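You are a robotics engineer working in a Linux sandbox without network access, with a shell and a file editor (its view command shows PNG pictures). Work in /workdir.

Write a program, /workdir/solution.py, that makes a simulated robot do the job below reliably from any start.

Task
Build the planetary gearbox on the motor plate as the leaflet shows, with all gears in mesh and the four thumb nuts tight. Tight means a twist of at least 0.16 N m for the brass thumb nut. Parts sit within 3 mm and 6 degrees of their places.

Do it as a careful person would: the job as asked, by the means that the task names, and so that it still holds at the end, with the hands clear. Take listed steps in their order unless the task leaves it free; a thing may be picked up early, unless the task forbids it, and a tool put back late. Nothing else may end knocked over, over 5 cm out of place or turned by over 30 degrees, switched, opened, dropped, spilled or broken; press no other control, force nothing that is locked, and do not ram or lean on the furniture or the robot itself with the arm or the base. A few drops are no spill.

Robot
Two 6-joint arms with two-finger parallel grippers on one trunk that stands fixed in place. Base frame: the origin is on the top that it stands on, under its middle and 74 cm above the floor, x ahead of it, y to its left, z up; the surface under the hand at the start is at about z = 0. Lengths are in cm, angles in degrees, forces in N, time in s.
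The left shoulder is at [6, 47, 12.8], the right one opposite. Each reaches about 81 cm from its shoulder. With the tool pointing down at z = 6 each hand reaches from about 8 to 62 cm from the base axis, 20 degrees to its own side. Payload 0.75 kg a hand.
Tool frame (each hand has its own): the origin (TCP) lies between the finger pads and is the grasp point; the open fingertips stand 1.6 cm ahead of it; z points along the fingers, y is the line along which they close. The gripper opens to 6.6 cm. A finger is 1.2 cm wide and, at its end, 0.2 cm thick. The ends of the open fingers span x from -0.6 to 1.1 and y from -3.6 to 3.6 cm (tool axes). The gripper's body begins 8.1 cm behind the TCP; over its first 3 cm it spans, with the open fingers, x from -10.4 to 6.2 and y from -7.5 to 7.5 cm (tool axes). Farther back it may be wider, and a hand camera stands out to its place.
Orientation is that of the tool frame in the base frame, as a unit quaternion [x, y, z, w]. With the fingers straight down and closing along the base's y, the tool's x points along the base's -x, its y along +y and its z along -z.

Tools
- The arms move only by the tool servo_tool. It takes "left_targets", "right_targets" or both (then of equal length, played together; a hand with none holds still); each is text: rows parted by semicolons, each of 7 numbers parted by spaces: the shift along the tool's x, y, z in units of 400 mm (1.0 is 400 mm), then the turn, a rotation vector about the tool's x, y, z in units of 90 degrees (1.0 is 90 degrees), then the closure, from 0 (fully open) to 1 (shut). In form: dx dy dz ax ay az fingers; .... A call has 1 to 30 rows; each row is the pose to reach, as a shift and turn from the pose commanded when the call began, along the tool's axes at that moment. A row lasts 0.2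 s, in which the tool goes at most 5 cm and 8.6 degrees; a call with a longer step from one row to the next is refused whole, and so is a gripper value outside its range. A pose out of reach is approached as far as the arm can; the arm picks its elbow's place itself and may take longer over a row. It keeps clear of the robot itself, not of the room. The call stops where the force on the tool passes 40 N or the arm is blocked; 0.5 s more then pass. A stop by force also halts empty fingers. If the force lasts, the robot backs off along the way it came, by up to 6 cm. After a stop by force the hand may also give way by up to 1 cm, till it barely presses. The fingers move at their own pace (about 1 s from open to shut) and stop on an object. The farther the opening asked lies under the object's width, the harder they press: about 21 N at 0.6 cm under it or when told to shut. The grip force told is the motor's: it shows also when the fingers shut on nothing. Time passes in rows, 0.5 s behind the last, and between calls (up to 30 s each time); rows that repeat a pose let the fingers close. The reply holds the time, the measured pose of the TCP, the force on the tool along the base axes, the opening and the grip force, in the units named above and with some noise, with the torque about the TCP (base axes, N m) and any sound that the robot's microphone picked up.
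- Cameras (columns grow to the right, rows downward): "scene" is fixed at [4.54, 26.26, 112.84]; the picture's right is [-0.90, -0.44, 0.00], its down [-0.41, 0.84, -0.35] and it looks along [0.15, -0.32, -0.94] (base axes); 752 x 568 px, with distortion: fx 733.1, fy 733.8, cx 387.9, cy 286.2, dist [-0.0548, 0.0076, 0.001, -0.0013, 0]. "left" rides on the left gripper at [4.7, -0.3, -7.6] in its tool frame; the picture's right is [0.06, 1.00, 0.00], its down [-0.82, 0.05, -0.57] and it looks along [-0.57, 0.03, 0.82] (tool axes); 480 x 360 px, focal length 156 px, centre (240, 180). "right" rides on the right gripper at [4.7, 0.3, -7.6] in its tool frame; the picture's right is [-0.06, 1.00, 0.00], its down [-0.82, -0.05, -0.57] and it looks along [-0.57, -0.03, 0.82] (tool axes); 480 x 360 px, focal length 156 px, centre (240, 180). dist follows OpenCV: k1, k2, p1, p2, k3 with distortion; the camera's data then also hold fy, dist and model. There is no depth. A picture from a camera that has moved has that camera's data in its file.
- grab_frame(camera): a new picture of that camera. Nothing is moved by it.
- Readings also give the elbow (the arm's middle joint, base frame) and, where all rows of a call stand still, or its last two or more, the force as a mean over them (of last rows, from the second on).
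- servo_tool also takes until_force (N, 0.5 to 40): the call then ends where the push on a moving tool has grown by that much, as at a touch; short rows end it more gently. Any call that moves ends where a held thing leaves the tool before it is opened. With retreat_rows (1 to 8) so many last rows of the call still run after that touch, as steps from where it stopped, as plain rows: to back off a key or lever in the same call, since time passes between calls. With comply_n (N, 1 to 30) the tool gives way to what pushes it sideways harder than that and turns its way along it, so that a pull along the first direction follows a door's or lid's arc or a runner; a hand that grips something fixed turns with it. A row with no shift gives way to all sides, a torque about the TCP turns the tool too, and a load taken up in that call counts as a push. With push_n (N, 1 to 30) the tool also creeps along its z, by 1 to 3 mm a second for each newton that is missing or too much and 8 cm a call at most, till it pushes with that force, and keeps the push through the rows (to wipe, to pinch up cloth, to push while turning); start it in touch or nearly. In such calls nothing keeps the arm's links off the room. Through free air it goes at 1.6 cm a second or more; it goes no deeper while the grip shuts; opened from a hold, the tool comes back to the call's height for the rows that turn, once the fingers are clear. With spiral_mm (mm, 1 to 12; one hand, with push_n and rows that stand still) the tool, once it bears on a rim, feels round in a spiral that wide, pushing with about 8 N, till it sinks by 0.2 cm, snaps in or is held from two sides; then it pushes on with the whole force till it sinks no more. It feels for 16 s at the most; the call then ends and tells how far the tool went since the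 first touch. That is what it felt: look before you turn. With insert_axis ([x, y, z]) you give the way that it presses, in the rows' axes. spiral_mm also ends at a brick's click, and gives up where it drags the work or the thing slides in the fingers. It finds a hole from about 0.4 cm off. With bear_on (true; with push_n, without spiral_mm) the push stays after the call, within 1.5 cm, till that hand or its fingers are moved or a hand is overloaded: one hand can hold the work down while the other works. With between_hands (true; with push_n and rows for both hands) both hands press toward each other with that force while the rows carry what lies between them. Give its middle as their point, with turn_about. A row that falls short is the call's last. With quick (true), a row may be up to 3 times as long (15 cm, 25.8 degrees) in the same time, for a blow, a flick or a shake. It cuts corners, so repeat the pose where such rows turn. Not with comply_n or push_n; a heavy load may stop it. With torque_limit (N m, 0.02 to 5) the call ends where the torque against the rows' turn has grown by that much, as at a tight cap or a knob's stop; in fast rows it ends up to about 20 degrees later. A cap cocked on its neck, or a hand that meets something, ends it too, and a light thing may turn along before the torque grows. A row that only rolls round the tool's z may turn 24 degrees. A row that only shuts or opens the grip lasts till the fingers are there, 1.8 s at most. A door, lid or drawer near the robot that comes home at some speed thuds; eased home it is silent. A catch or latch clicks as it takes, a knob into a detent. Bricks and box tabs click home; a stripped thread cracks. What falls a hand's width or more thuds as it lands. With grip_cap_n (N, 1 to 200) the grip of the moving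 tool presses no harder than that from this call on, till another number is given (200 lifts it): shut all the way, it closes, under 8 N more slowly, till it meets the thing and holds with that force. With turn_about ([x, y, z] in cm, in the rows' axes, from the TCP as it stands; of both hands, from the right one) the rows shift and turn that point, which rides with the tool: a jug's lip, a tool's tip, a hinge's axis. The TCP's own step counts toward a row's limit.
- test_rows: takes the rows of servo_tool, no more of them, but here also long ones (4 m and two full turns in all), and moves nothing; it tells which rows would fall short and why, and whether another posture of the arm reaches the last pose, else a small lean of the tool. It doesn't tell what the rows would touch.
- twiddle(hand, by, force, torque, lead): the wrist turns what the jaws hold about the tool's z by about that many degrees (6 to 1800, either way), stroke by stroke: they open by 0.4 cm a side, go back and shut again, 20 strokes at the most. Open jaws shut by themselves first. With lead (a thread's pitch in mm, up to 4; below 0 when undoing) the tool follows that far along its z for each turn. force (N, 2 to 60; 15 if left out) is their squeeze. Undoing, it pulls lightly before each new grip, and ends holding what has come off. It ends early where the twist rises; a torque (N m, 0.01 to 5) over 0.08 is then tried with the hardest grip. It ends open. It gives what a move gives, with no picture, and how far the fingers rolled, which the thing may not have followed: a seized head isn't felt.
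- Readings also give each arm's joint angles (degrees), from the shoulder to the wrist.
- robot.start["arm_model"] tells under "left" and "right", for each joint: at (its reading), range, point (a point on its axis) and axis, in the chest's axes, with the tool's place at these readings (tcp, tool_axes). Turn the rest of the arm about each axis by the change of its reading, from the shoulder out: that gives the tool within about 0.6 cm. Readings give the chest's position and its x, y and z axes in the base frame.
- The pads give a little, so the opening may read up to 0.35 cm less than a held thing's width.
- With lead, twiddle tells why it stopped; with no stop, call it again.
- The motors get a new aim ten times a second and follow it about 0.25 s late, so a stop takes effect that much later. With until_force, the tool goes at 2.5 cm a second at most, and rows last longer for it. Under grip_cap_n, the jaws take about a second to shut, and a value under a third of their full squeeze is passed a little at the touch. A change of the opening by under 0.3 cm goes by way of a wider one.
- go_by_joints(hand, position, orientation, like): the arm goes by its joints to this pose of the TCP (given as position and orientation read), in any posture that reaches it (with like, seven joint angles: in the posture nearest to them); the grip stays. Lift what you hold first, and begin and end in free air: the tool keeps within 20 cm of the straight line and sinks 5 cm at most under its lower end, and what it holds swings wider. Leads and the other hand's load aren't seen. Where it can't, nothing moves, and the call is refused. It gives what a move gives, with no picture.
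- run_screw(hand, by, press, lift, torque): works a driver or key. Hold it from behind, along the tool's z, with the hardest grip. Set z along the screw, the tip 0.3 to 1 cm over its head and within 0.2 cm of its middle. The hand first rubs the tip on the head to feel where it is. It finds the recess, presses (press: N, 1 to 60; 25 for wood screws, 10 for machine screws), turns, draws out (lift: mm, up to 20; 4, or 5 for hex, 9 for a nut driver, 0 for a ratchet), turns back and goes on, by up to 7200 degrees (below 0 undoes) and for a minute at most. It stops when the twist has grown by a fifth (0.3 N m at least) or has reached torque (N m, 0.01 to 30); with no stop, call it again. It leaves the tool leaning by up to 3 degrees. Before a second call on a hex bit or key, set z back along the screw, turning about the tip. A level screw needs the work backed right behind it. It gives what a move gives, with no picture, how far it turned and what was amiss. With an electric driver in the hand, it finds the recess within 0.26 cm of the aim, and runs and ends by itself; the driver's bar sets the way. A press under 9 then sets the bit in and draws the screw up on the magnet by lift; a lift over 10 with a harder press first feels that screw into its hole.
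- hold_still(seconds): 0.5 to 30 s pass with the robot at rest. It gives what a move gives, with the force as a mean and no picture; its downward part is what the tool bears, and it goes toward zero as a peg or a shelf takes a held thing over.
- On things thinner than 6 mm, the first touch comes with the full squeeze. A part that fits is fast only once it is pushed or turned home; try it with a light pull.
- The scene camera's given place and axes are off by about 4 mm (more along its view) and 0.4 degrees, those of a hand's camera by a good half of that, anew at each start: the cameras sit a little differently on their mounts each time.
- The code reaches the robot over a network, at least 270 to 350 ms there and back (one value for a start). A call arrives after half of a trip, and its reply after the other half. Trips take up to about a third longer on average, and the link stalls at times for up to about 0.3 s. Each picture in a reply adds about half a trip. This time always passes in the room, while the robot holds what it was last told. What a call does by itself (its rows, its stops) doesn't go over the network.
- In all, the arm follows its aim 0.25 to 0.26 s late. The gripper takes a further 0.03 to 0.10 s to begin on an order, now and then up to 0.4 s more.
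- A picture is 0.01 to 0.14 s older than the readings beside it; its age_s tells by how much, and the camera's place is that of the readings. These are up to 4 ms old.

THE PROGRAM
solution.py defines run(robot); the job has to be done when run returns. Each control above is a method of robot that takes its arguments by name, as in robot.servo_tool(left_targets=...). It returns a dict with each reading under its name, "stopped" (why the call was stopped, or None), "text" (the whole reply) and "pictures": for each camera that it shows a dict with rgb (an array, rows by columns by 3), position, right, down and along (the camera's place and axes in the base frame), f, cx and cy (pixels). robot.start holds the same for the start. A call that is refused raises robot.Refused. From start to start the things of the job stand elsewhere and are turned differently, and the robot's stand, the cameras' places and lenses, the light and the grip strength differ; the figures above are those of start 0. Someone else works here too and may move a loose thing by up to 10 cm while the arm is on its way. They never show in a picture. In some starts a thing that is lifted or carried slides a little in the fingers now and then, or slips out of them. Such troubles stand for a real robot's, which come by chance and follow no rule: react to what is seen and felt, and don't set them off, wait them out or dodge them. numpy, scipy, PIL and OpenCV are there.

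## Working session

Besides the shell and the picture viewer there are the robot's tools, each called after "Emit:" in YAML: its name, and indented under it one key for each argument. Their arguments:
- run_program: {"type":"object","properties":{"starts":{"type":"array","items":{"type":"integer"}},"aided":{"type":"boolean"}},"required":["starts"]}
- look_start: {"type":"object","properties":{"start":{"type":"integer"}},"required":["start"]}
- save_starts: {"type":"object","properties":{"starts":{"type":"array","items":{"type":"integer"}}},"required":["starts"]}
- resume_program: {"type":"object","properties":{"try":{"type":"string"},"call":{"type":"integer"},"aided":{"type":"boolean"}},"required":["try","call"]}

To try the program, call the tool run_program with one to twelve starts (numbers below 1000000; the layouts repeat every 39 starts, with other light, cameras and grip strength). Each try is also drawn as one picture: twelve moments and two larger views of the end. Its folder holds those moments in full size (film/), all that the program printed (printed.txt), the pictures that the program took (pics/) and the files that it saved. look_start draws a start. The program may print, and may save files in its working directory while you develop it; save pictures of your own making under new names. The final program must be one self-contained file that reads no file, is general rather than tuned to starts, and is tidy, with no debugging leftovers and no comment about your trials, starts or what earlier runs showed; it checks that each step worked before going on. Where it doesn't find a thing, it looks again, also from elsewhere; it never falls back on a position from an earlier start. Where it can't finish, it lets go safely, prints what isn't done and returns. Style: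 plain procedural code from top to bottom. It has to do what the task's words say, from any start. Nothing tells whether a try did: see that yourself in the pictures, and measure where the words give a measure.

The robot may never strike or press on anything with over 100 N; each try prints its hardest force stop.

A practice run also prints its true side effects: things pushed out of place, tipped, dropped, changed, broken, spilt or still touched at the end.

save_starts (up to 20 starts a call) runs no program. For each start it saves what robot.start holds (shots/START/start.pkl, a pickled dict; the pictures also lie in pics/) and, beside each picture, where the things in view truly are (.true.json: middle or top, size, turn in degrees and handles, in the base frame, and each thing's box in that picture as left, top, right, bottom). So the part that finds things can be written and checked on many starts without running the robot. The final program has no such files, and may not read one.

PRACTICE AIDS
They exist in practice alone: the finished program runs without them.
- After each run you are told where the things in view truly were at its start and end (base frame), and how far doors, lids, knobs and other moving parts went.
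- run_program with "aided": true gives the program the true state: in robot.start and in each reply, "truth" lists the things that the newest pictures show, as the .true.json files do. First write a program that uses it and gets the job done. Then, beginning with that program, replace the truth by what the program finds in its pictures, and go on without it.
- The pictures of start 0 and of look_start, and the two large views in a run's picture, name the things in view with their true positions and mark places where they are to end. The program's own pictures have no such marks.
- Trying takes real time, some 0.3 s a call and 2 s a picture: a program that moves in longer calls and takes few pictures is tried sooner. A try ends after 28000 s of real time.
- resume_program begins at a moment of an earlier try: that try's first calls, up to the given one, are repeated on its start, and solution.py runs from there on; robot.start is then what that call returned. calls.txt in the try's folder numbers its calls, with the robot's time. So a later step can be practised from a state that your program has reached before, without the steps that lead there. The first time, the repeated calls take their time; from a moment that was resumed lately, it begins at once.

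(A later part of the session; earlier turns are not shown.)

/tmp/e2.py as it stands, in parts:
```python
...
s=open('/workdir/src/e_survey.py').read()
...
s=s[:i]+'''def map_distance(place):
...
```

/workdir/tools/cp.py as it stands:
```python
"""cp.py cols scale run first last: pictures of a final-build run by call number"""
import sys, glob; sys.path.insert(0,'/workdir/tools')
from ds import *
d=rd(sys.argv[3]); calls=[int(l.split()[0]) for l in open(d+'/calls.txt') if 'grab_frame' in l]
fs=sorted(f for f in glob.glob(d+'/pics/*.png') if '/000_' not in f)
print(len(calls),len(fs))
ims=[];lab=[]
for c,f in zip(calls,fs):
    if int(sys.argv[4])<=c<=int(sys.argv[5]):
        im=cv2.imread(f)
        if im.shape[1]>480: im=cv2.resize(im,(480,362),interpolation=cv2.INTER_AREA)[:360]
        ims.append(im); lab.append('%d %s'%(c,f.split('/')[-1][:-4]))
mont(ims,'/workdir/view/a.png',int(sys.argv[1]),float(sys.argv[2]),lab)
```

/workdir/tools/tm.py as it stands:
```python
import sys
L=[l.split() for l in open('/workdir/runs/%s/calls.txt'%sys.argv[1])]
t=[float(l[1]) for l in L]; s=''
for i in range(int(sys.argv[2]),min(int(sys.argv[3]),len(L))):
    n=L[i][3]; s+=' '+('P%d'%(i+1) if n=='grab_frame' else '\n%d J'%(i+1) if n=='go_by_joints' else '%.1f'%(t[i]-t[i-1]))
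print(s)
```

```bash
cd /workdir && python tools/cp.py 3 1.0 054_start198 640 694 && cp view/a.png view/s198.png; python tools/tm.py 054_start199 500 785 | cut -c1-700; python tools/cp.py 5 0.6 054_start199 630 785
```

```text
198 198
 2.1 2.6 2.1 1.6 
505 J 1.9 P507 2.7 P509 2.1 1.6 P512 3.4 P514 1.6 P516 3.9 3.6 1.3 P520 1.8 1.4 P523 5.3 P525 2.7 P527 2.6 1.7 P530 4.1 P532 1.7 P534 3.8 3.9 1.4 3.9 1.4 6.3 1.5 3.6 1.4 6.3 1.4 3.6 1.5 6.2 1.5 3.6 1.4 6.4 1.4 3.7 1.4 6.3 1.4 3.6 1.5 6.2 1.4 3.6 1.5 2.2 1.5 1.8 1.5 1.3 1.0 1.7 1.4 P572 
573 J 3.9 P575 2.6 P577 1.9 P579 1.8 P581 2.5 1.6 P584 4.5 P586 1.6 P588 3.8 5.3 1.4 3.6 1.5 6.2 1.5 3.6 1.4 6.3 1.4 3.6 1.5 6.2 1.4 3.7 1.5 6.2 1.4 3.7 1.4 6.2 1.5 3.6 1.5 6.2 1.4 3.6 1.5 2.6 1.5 1.6 1.4 1.5 1.3 1.2 1.3 1.2 1.2 1.3 1.2 1.3 1.4 1.2 P633 
634 J 4.3 P636 2.7 P638 1.9 P640 2.3 1.6 P643 3.9 P645 1.4 P647 3.8 2.9 1.4 3.6 1.5 6.2 1.4 3.7 1.4 6.2 1.5 3.6 1.5 6.2 1.5 3.6 1.4 6.3 1.4 3.7 1.4 6.2 1.5 3.6 1.5 6.2 1.4 3.8 1.4 3.3 1.5 1.2 1.4 1.5 1.2 1.2 1.3 1.2 1.3 1.6 1.2 P689 
690 J 4.9 3.5 P693 2.7 P695 2.4 1.6 P698 5.2 
700 J 1.3 
702 J 3.3 1.9 1.2 1.7 1.8 2.2 P709 2.9 P711 2.7 1.6 1.8 1.5 1.9 P717 5.7 P719 2.5 P721 2.0 1.7 4.9 1.1 1.8 1.2 1.7 1.8 2.7 P731 2.8 P733 2.6 1.6 P736 4.5 P738 1.6 P740 3.8 3.6 1.5 3.7 1.4 6.3 1.4 3.8 1.4 6.2 1.5 3.7 1.4 6.3 1.4 3.6 1.5 6.2 1.5 3.6 1.4 6.5 1.4 3.6 1.5 6.2 1.5 3.6 1.4 2.6 1.4 1.6 1.5 1.2 1.2 1.3 1.2 1.3 1.0 1.0 1.7 1.2 P783 
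784 J 4.9
232 232
```

View /workdir/view/s198.png

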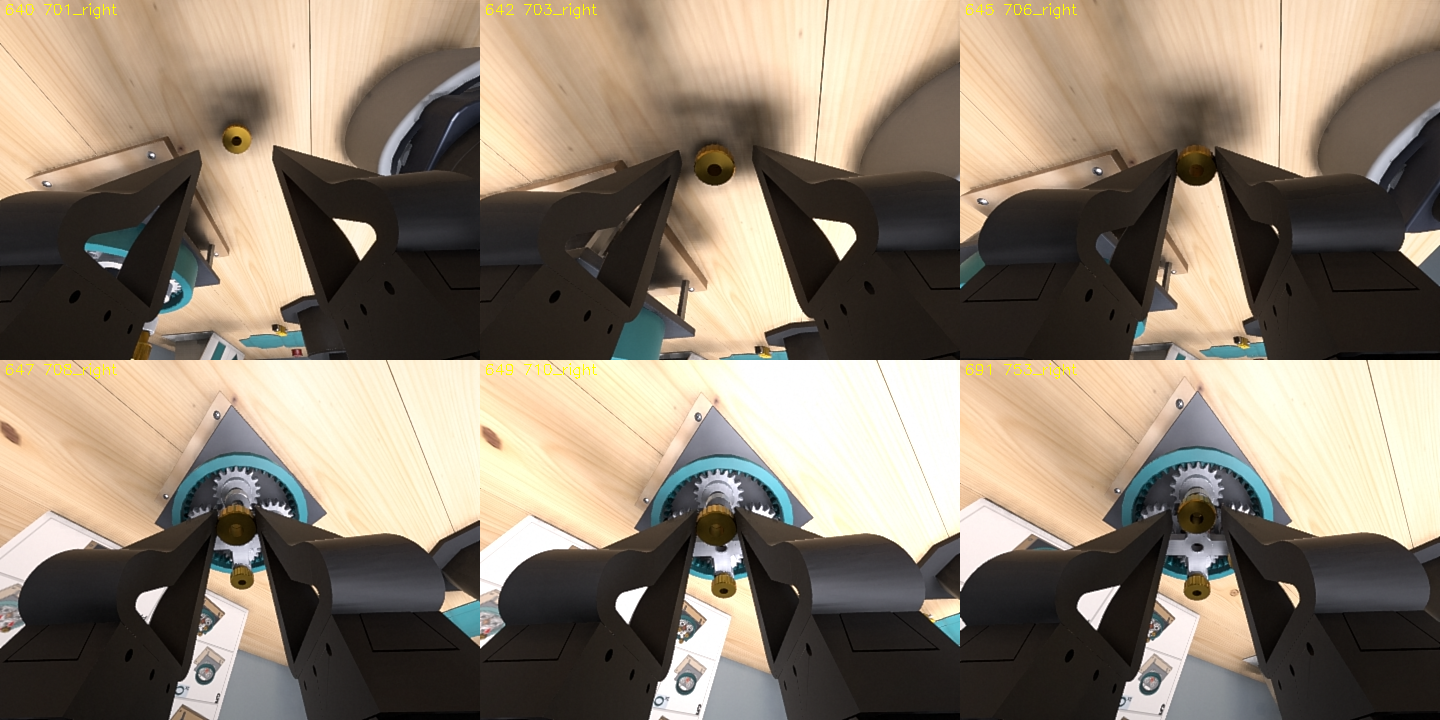

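View /workdir/view/a.png

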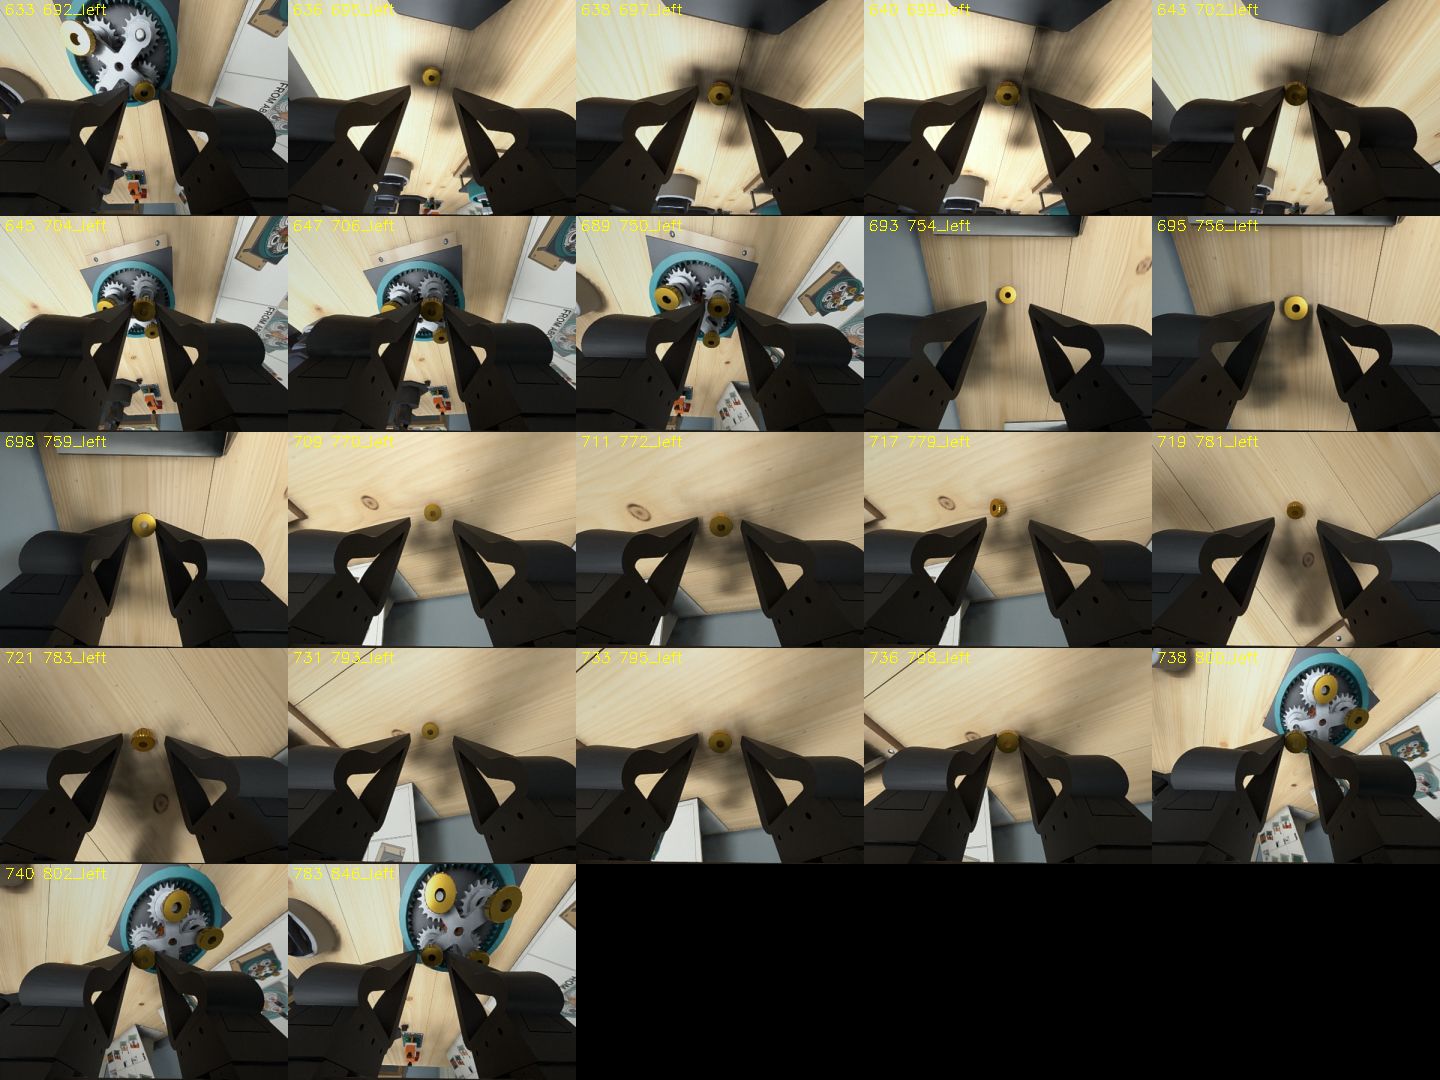

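```bash
cd /workdir && python tools/tm.py 054_start198 400 694 | cut -c1-900; python tools/cp.py 5 0.6 054_start198 470 694 && cp view/a.png view/s198b.png; python tools/tm.py 054_start199 1 505 | cut -c1-1200; ls runs/054_start198/film
```

```text
 3.9 P402 1.7 P404 3.9 1.5 P407 3.8 1.5 P410 4.0 3.7 1.6 P414 2.7 1.7 P417 4.6 P419 2.5 P421 2.2 1.7 P424 3.9 P426 1.5 P428 4.0 1.5 P431 4.1 3.6 1.9 P435 3.9 P437 2.8 1.7 P440 5.3 1.5 5.1 1.5 P445 3.3 P447 2.2 1.7 P450 4.7 P452 1.5 P454 4.0 3.7 1.2 P458 1.9 1.5 P461 5.7 P463 2.9 P465 2.7 1.6 P468 4.3 P470 1.7 P472 3.9 4.1 1.4 3.7 1.5 6.2 1.5 3.9 1.6 6.2 1.5 3.8 1.4 6.3 1.4 3.8 1.5 6.2 1.5 3.6 1.5 6.3 1.4 3.7 1.4 6.3 1.5 3.9 1.5 2.2 1.5 1.8 1.5 1.6 1.3 1.2 1.3 1.3 2.1 1.3 P513 
514 J 3.4 P516 2.9 P518 2.6 1.7 P521 3.8 P523 1.7 P525 4.2 3.6 1.5 3.7 1.5 6.3 1.5 3.6 1.5 6.3 1.5 3.6 1.5 6.3 1.4 3.7 1.5 6.2 1.5 3.8 1.4 6.3 1.5 3.7 1.5 6.3 1.4 3.7 1.5 2.6 1.4 1.7 1.4 1.3 1.1 1.0 1.3 1.2 1.3 1.1 2.0 1.3 P568 
569 J 5.0 3.5 P572 2.9 P574 2.5 1.6 P577 5.1 3.5 P580 1.5 P582 3.9 2.9 1.4 3.7 1.5 6.2 1.5 3.6 1.5 6.3 1.5 3.6 1.5 6.3 1.5 3.6 1.5 6.2 1.5 3.9 1.4 6.3 1.5 3.6 1.7 6.2 1.5 3.8 1.4 3.5 1.5 1.2 1.5 1.2 1.3 1.1 1.0 1.7 1.2 P622 
623 J 4.3 P625 2.9 P627 2.4 1.6 P630 3.9 1.9 1.3 2.5 1.8 5.2 2.5 5.0 1.2 P640 2.7 P642 2.5 1.6 P645 3.3 P647 1.5 P649 4.0 3.2 1.5 3.9 1.4 6.3 1.4 3.7 1.4 6.3 1.5 3.7 1.4 6.3 1.5 3.6 1.5 6.2 1.7 3.7 1.4 6.3 1.5 3.6 1.5 6.3 1.5 3.6 1.5 2.9 1.4 1.6 1.5 1.2 1.3 1.3 1.2 1.3 1.1 2.5 1.3 P691 
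692 J 5.0 1.1
198 198
 4.3 
3 J 3.2 1.8 P6 2.0 P8 2.2 P10 2.2 P12 2.2 P14 2.2 P16 3.0 P18 3.2 P20 3.2 P22 3.2 P24 3.2 1.8 P27 2.1 P29 2.2 P31 2.2 P33 2.2 P35 2.2 P37 3.0 P39 3.3 P41 3.2 P43 3.2 P45 3.2 P47 5.6 P49 3.5 P51 5.1 1.3 P54 3.7 P56 2.4 P58 4.1 4.8 1.4 P62 3.7 P64 5.3 1.2 P67 4.0 P69 2.7 P71 10.2 P73 2.6 P75 2.4 1.6 P78 3.1 P80 1.4 1.9 P83 4.0 1.4 P86 1.9 1.8 P89 5.1 P91 2.6 P93 2.3 1.6 P96 3.6 P98 1.4 P100 3.8 3.6 2.1 P104 1.8 2.1 P107 3.8 P109 2.4 P111 2.2 1.6 P114 4.7 P116 1.7 P118 3.8 3.7 1.8 P122 1.9 2.2 P125 5.0 P127 2.4 P129 1.7 P131 2.2 1.7 P134 4.0 P136 1.6 P138 3.9 3.6 1.9 P142 1.8 2.1 P145 5.8 P147 2.4 P149 2.2 1.6 P152 3.4 1.9 2.0 
156 J 3.4 P158 5.4 1.4 P161 5.3 4.0 P164 5.3 1.2 4.9 3.5 P169 2.6 P171 2.2 1.6 P174 4.7 P176 1.5 P178 3.8 3.6 2.1 P182 1.8 2.1 P185 4.3 P187 2.6 P189 2.3 1.7 P192 3.4 P194 1.6 2.0 P197 3.8 1.3 P200 1.8 1.9 P203 5.6 4.1 P206 2.7 P208 2.4 1.6 P211 3.1 P213 1.5 2.1 P216 3.9 1.2 P219 1.9 1.8 P222 3.8 P224 2.9 P226 2.4 1.6 P229 3.9 P231 1.5 2.0 P234 3.9 1.5 P237 4.0 1.3 P240 1.8 1.9 P243 6.3 4.0 P246 2.8 P248 2.4 1.6 P251 5.2 3.4 2.0 1.3 1.6 1.6 5.2 1.1 5.1 3.2 P262 2.7 P264 2.3 1.7 P267 3.9 P269 2.1 2.1 P272 3.7 1.6 
275 J 4.9 1.9 1.4 1.6 1.7 2.4 P282 2.8 P284 2.3 1.6 P287 4.9 P289 1.7 2.0 P292 4.3 1.9 1.6 P296 5.0 P298 2.5 P300 2.1 1.6 P303 4.3 P305 1.5 2.1 P308 3.9 4.9 4.9 1.0 1.2 P314 1.8 1.9 P317 5.8 3.0 P320 2.5 P322 1.7 P324 2.2 1.6 P327 4.0 P329 1.4 P331 3.9 1.4 P334 3.9 3.7 1.8 P338 1.9 1.6 P341 3.9 P343 2.4 P345 2.1 1.7 P348 3.1 P350 1.5 P352 3.9 1.4 P355 4.1 3.6 1.9 P359 1.8 1.7 P362 4.5 P364 2.4 P366 1.5 P368 1.5 P370 2.2 1.7 P373 4.6 1.9 1.2 
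377 J 4.9 1.2 4.5 P381 4.5 P383 5.5 2.5 P386 5.7 3.7 P389 3.3 P391 3.3 P393 3.3 P395 3.5 P397 9.7 2.9 4.5 P401 2.4 P403 2.2 1.6 P406 3.9 P408 1.4 P410 3.8 3.7 1.6 P414 1.9 1.6 P417 5.4 P419 3.1 P421 4.4 P423 5.3 2.4 P426 3.4 3.3 P429 2.3 P431 2.3 P433 2.2 P435 2.2 P437 2.2 P439 3.3 P441 3.2 P443 3.2 P445 3.3 P447 3.5 1.9 P450 2.0 P452 2.4 P454 2.2 P456 2.2 P458 2.3 P460 3.1 P462 3.3 P464 3.3 P466 3.2 P468 3.3 P470 11.1 2.0 P473 2.6 P475 2.4 1.7 P478 3.7 P480 1.5 P482 3.9 1.2 P485 3.9 3.6 1.9 P489 2.2 1.7 P492 3.7 P494 3.2 P496 1.5 P498 1.6 P500 2.1 2.6 2.1 1.6 
505 J
00_0s.png
01_49s.png
02_81s.png
03_149s.png
04_231s.png
05_323s.png
06_501s.png
07_658s.png
08_816s.png
09_1005s.png
10_1182s.png
11_1454s.png
```

View /workdir/view/s198b.png

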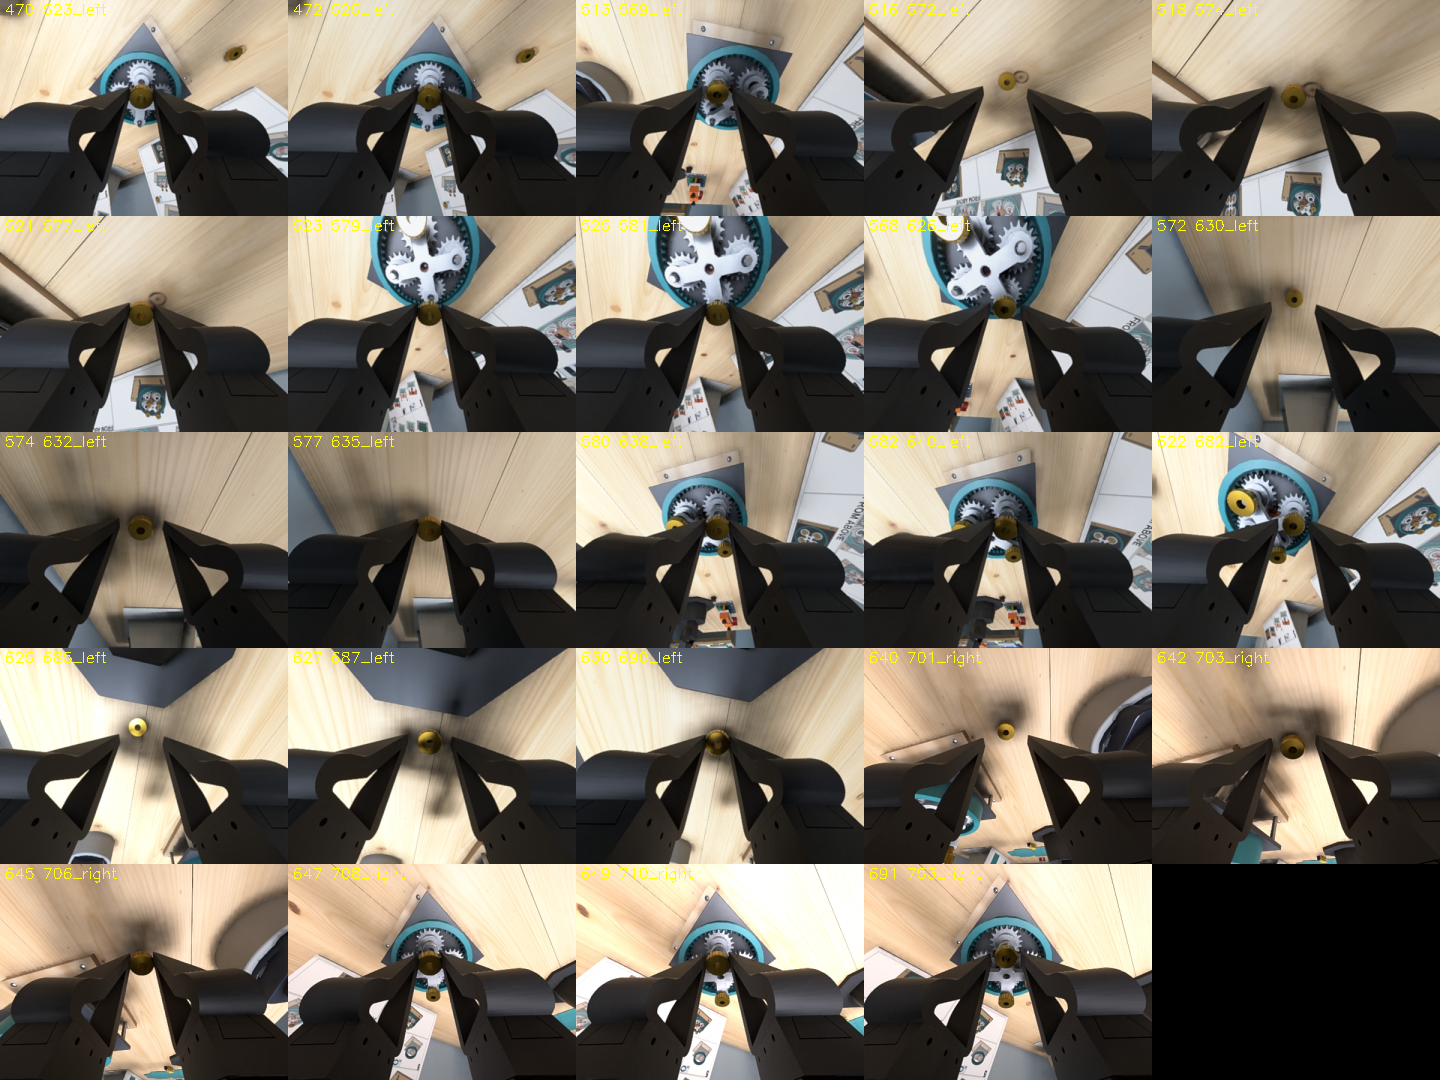

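```bash
cd /workdir && python tools/cp.py 6 0.5 054_start199 362 425 && cp view/a.png view/s199a.png; python tools/cp.py 6 0.5 054_start199 468 534 && cp view/a.png view/s199b.png;  python tools/cp.py 6 0.5 054_start199 144 176 && cp view/a.png view/s199c.png; python tools/cp.py 6 0.5 054_start199 260 316 && cp view/a.png view/s199d.png; python - <<'E'
import cv2, numpy as np
a=[cv2.imread('/workdir/view/s199%s.png'%c) for c in 'cdab']
w=max(x.shape[1] for x in a)
a=[cv2.copyMakeBorder(x,0,6,0,w-x.shape[1],cv2.BORDER_CONSTANT,value=(0,0,255)) for x in a]
cv2.imwrite('/workdir/view/a.png',np.vstack(a)); print(np.vstack(a).shape)
E
```

```text
232 232
232 232
232 232
232 232
(2544, 1440, 3)
```

View /workdir/view/a.png

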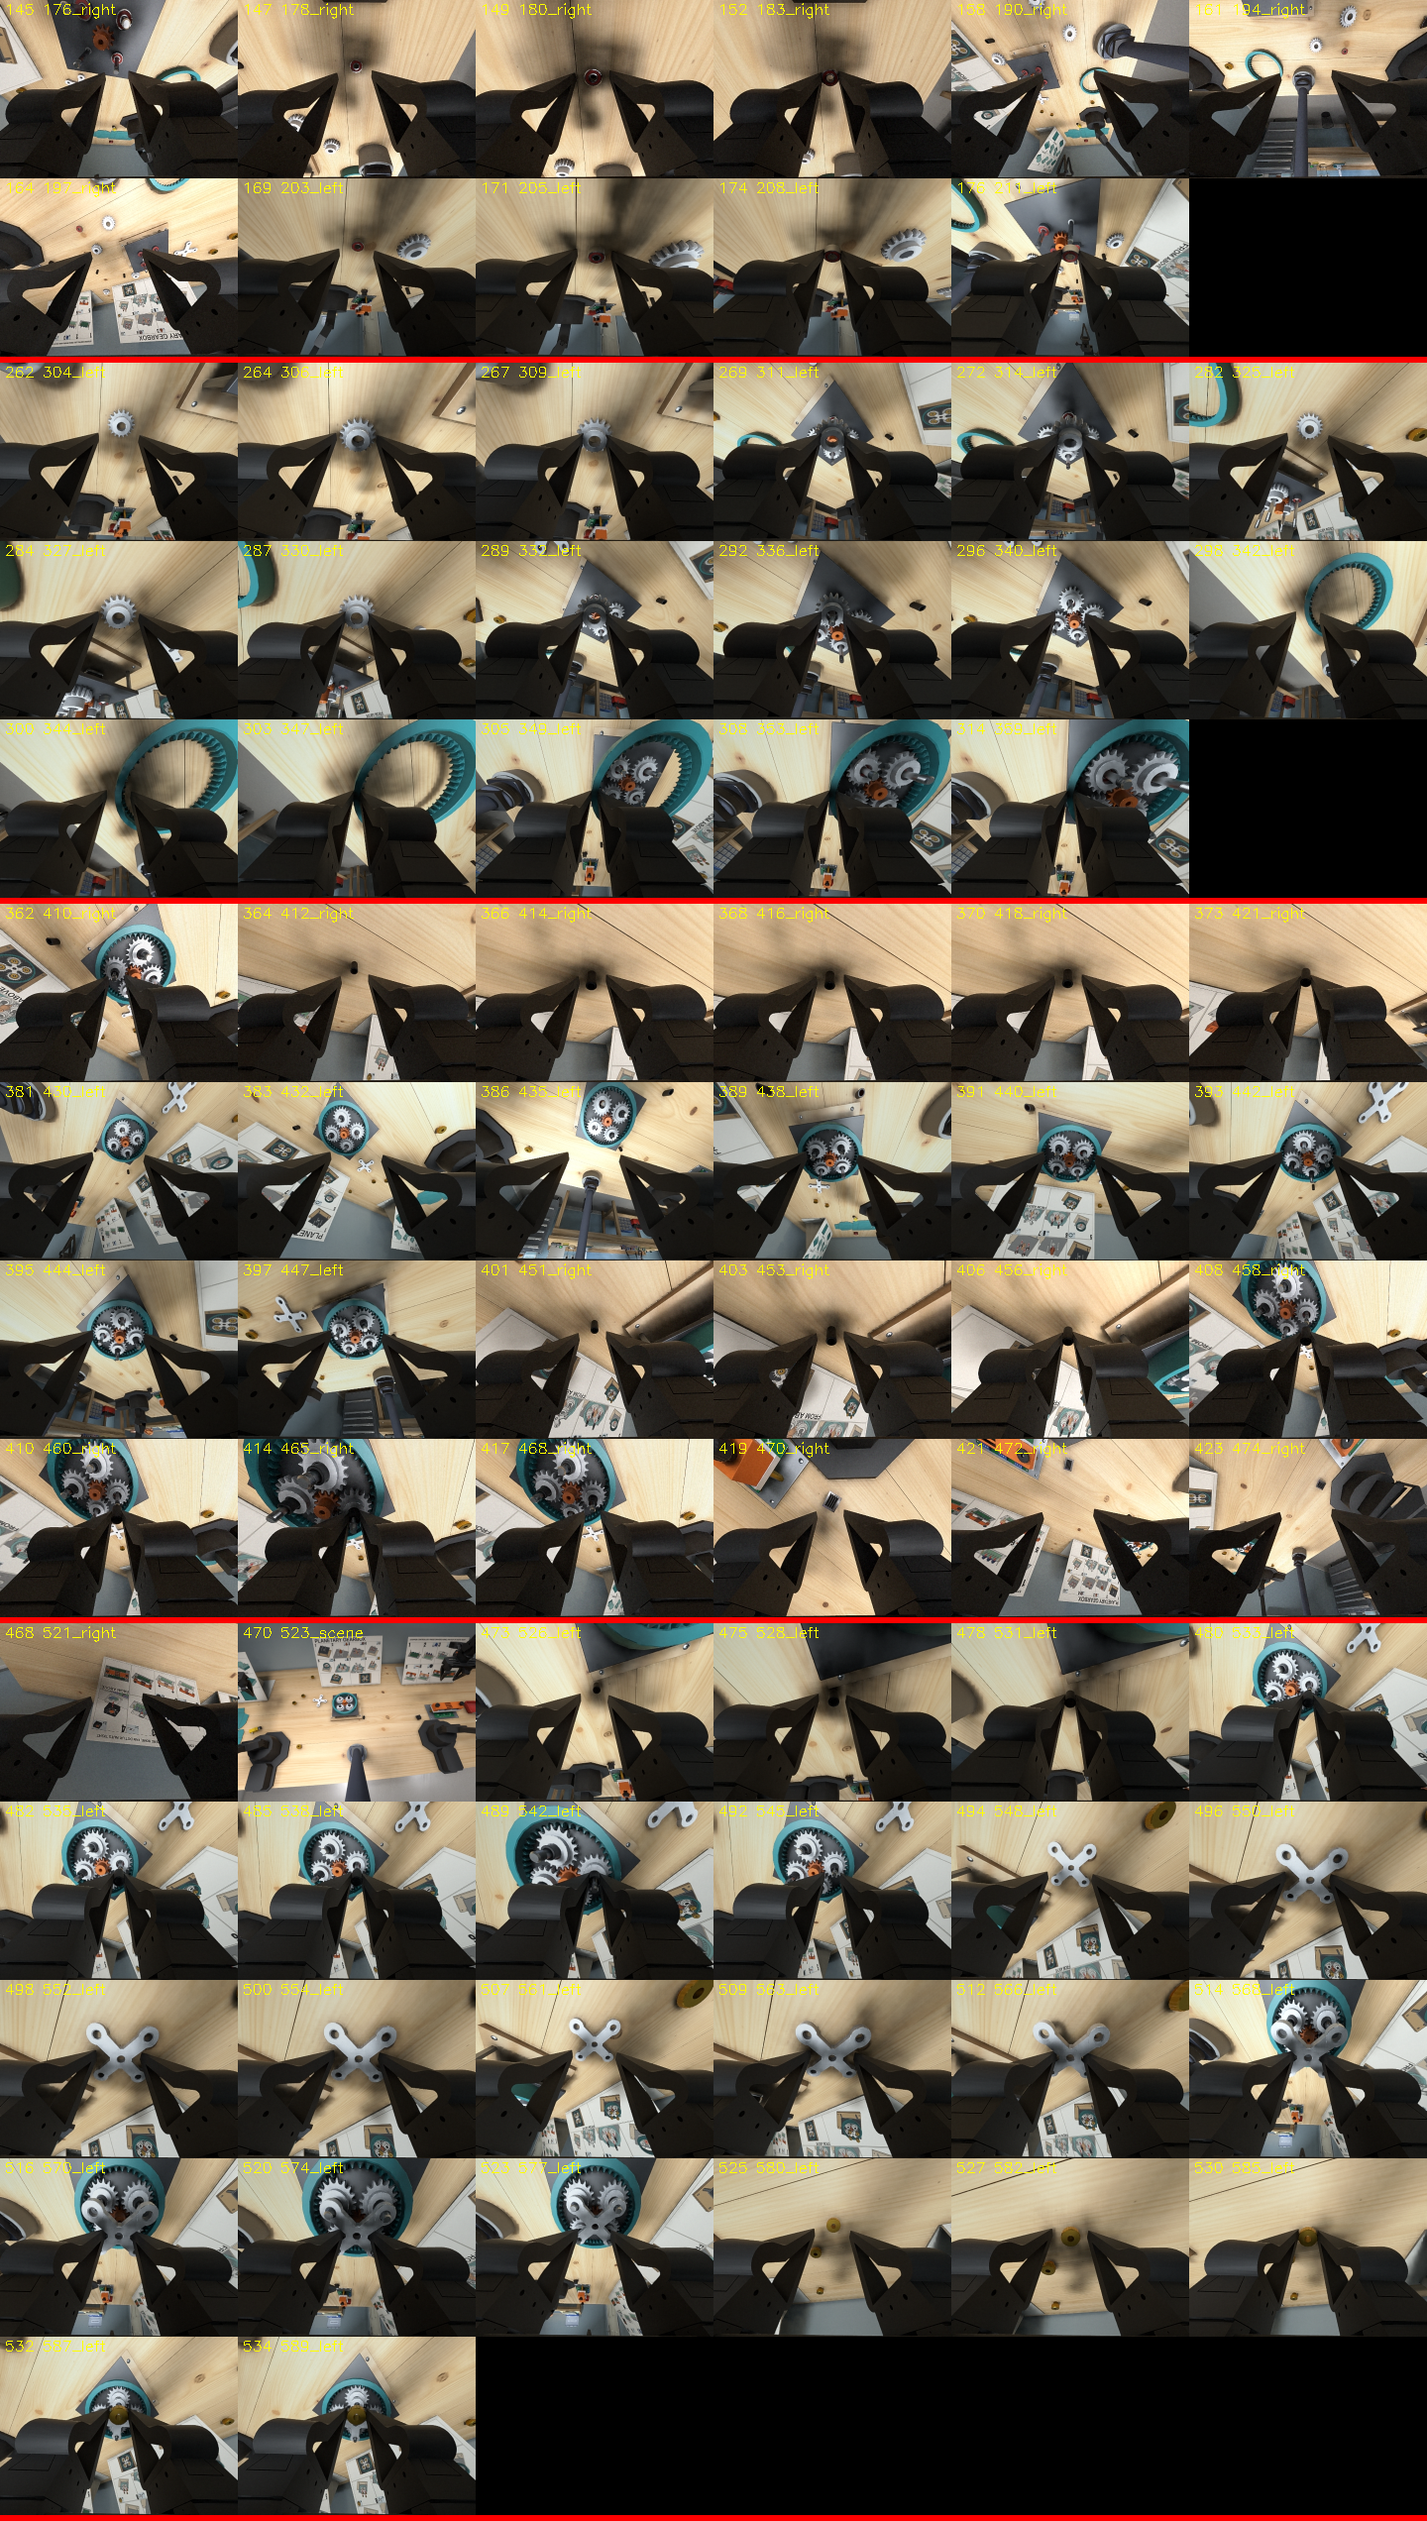

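```bash
cd /workdir && python -m py_compile solution.py && echo compiled && cmp solution.py runs/054_start200/solution.py && cmp solution.py runs/053_start177/solution.py && echo "same file as in the last 24 tries"; grep -nE "open\(|imread|imwrite|pickle|np\.load|np\.save|truth|\.true" solution.py; grep -nE "^(import|from) " solution.py; grep -n "print(" solution.py; grep -niE "#.*(start [0-9]|trial|practice|debug|earlier run)" solution.py; wc -l solution.py
```

```text
compiled
same file as in the last 24 tries
2:import cv2
3:import numpy as np
4:from scipy.spatial.transform import Rotation
1869:        print('The motor plate was not found.')
1890:            print('The work had to stop:', trouble)
1892:    print('Not fitted: ' + ', '.join(left) if left else 'The gearbox is built and its four nuts are tight.')
1892 solution.py
```

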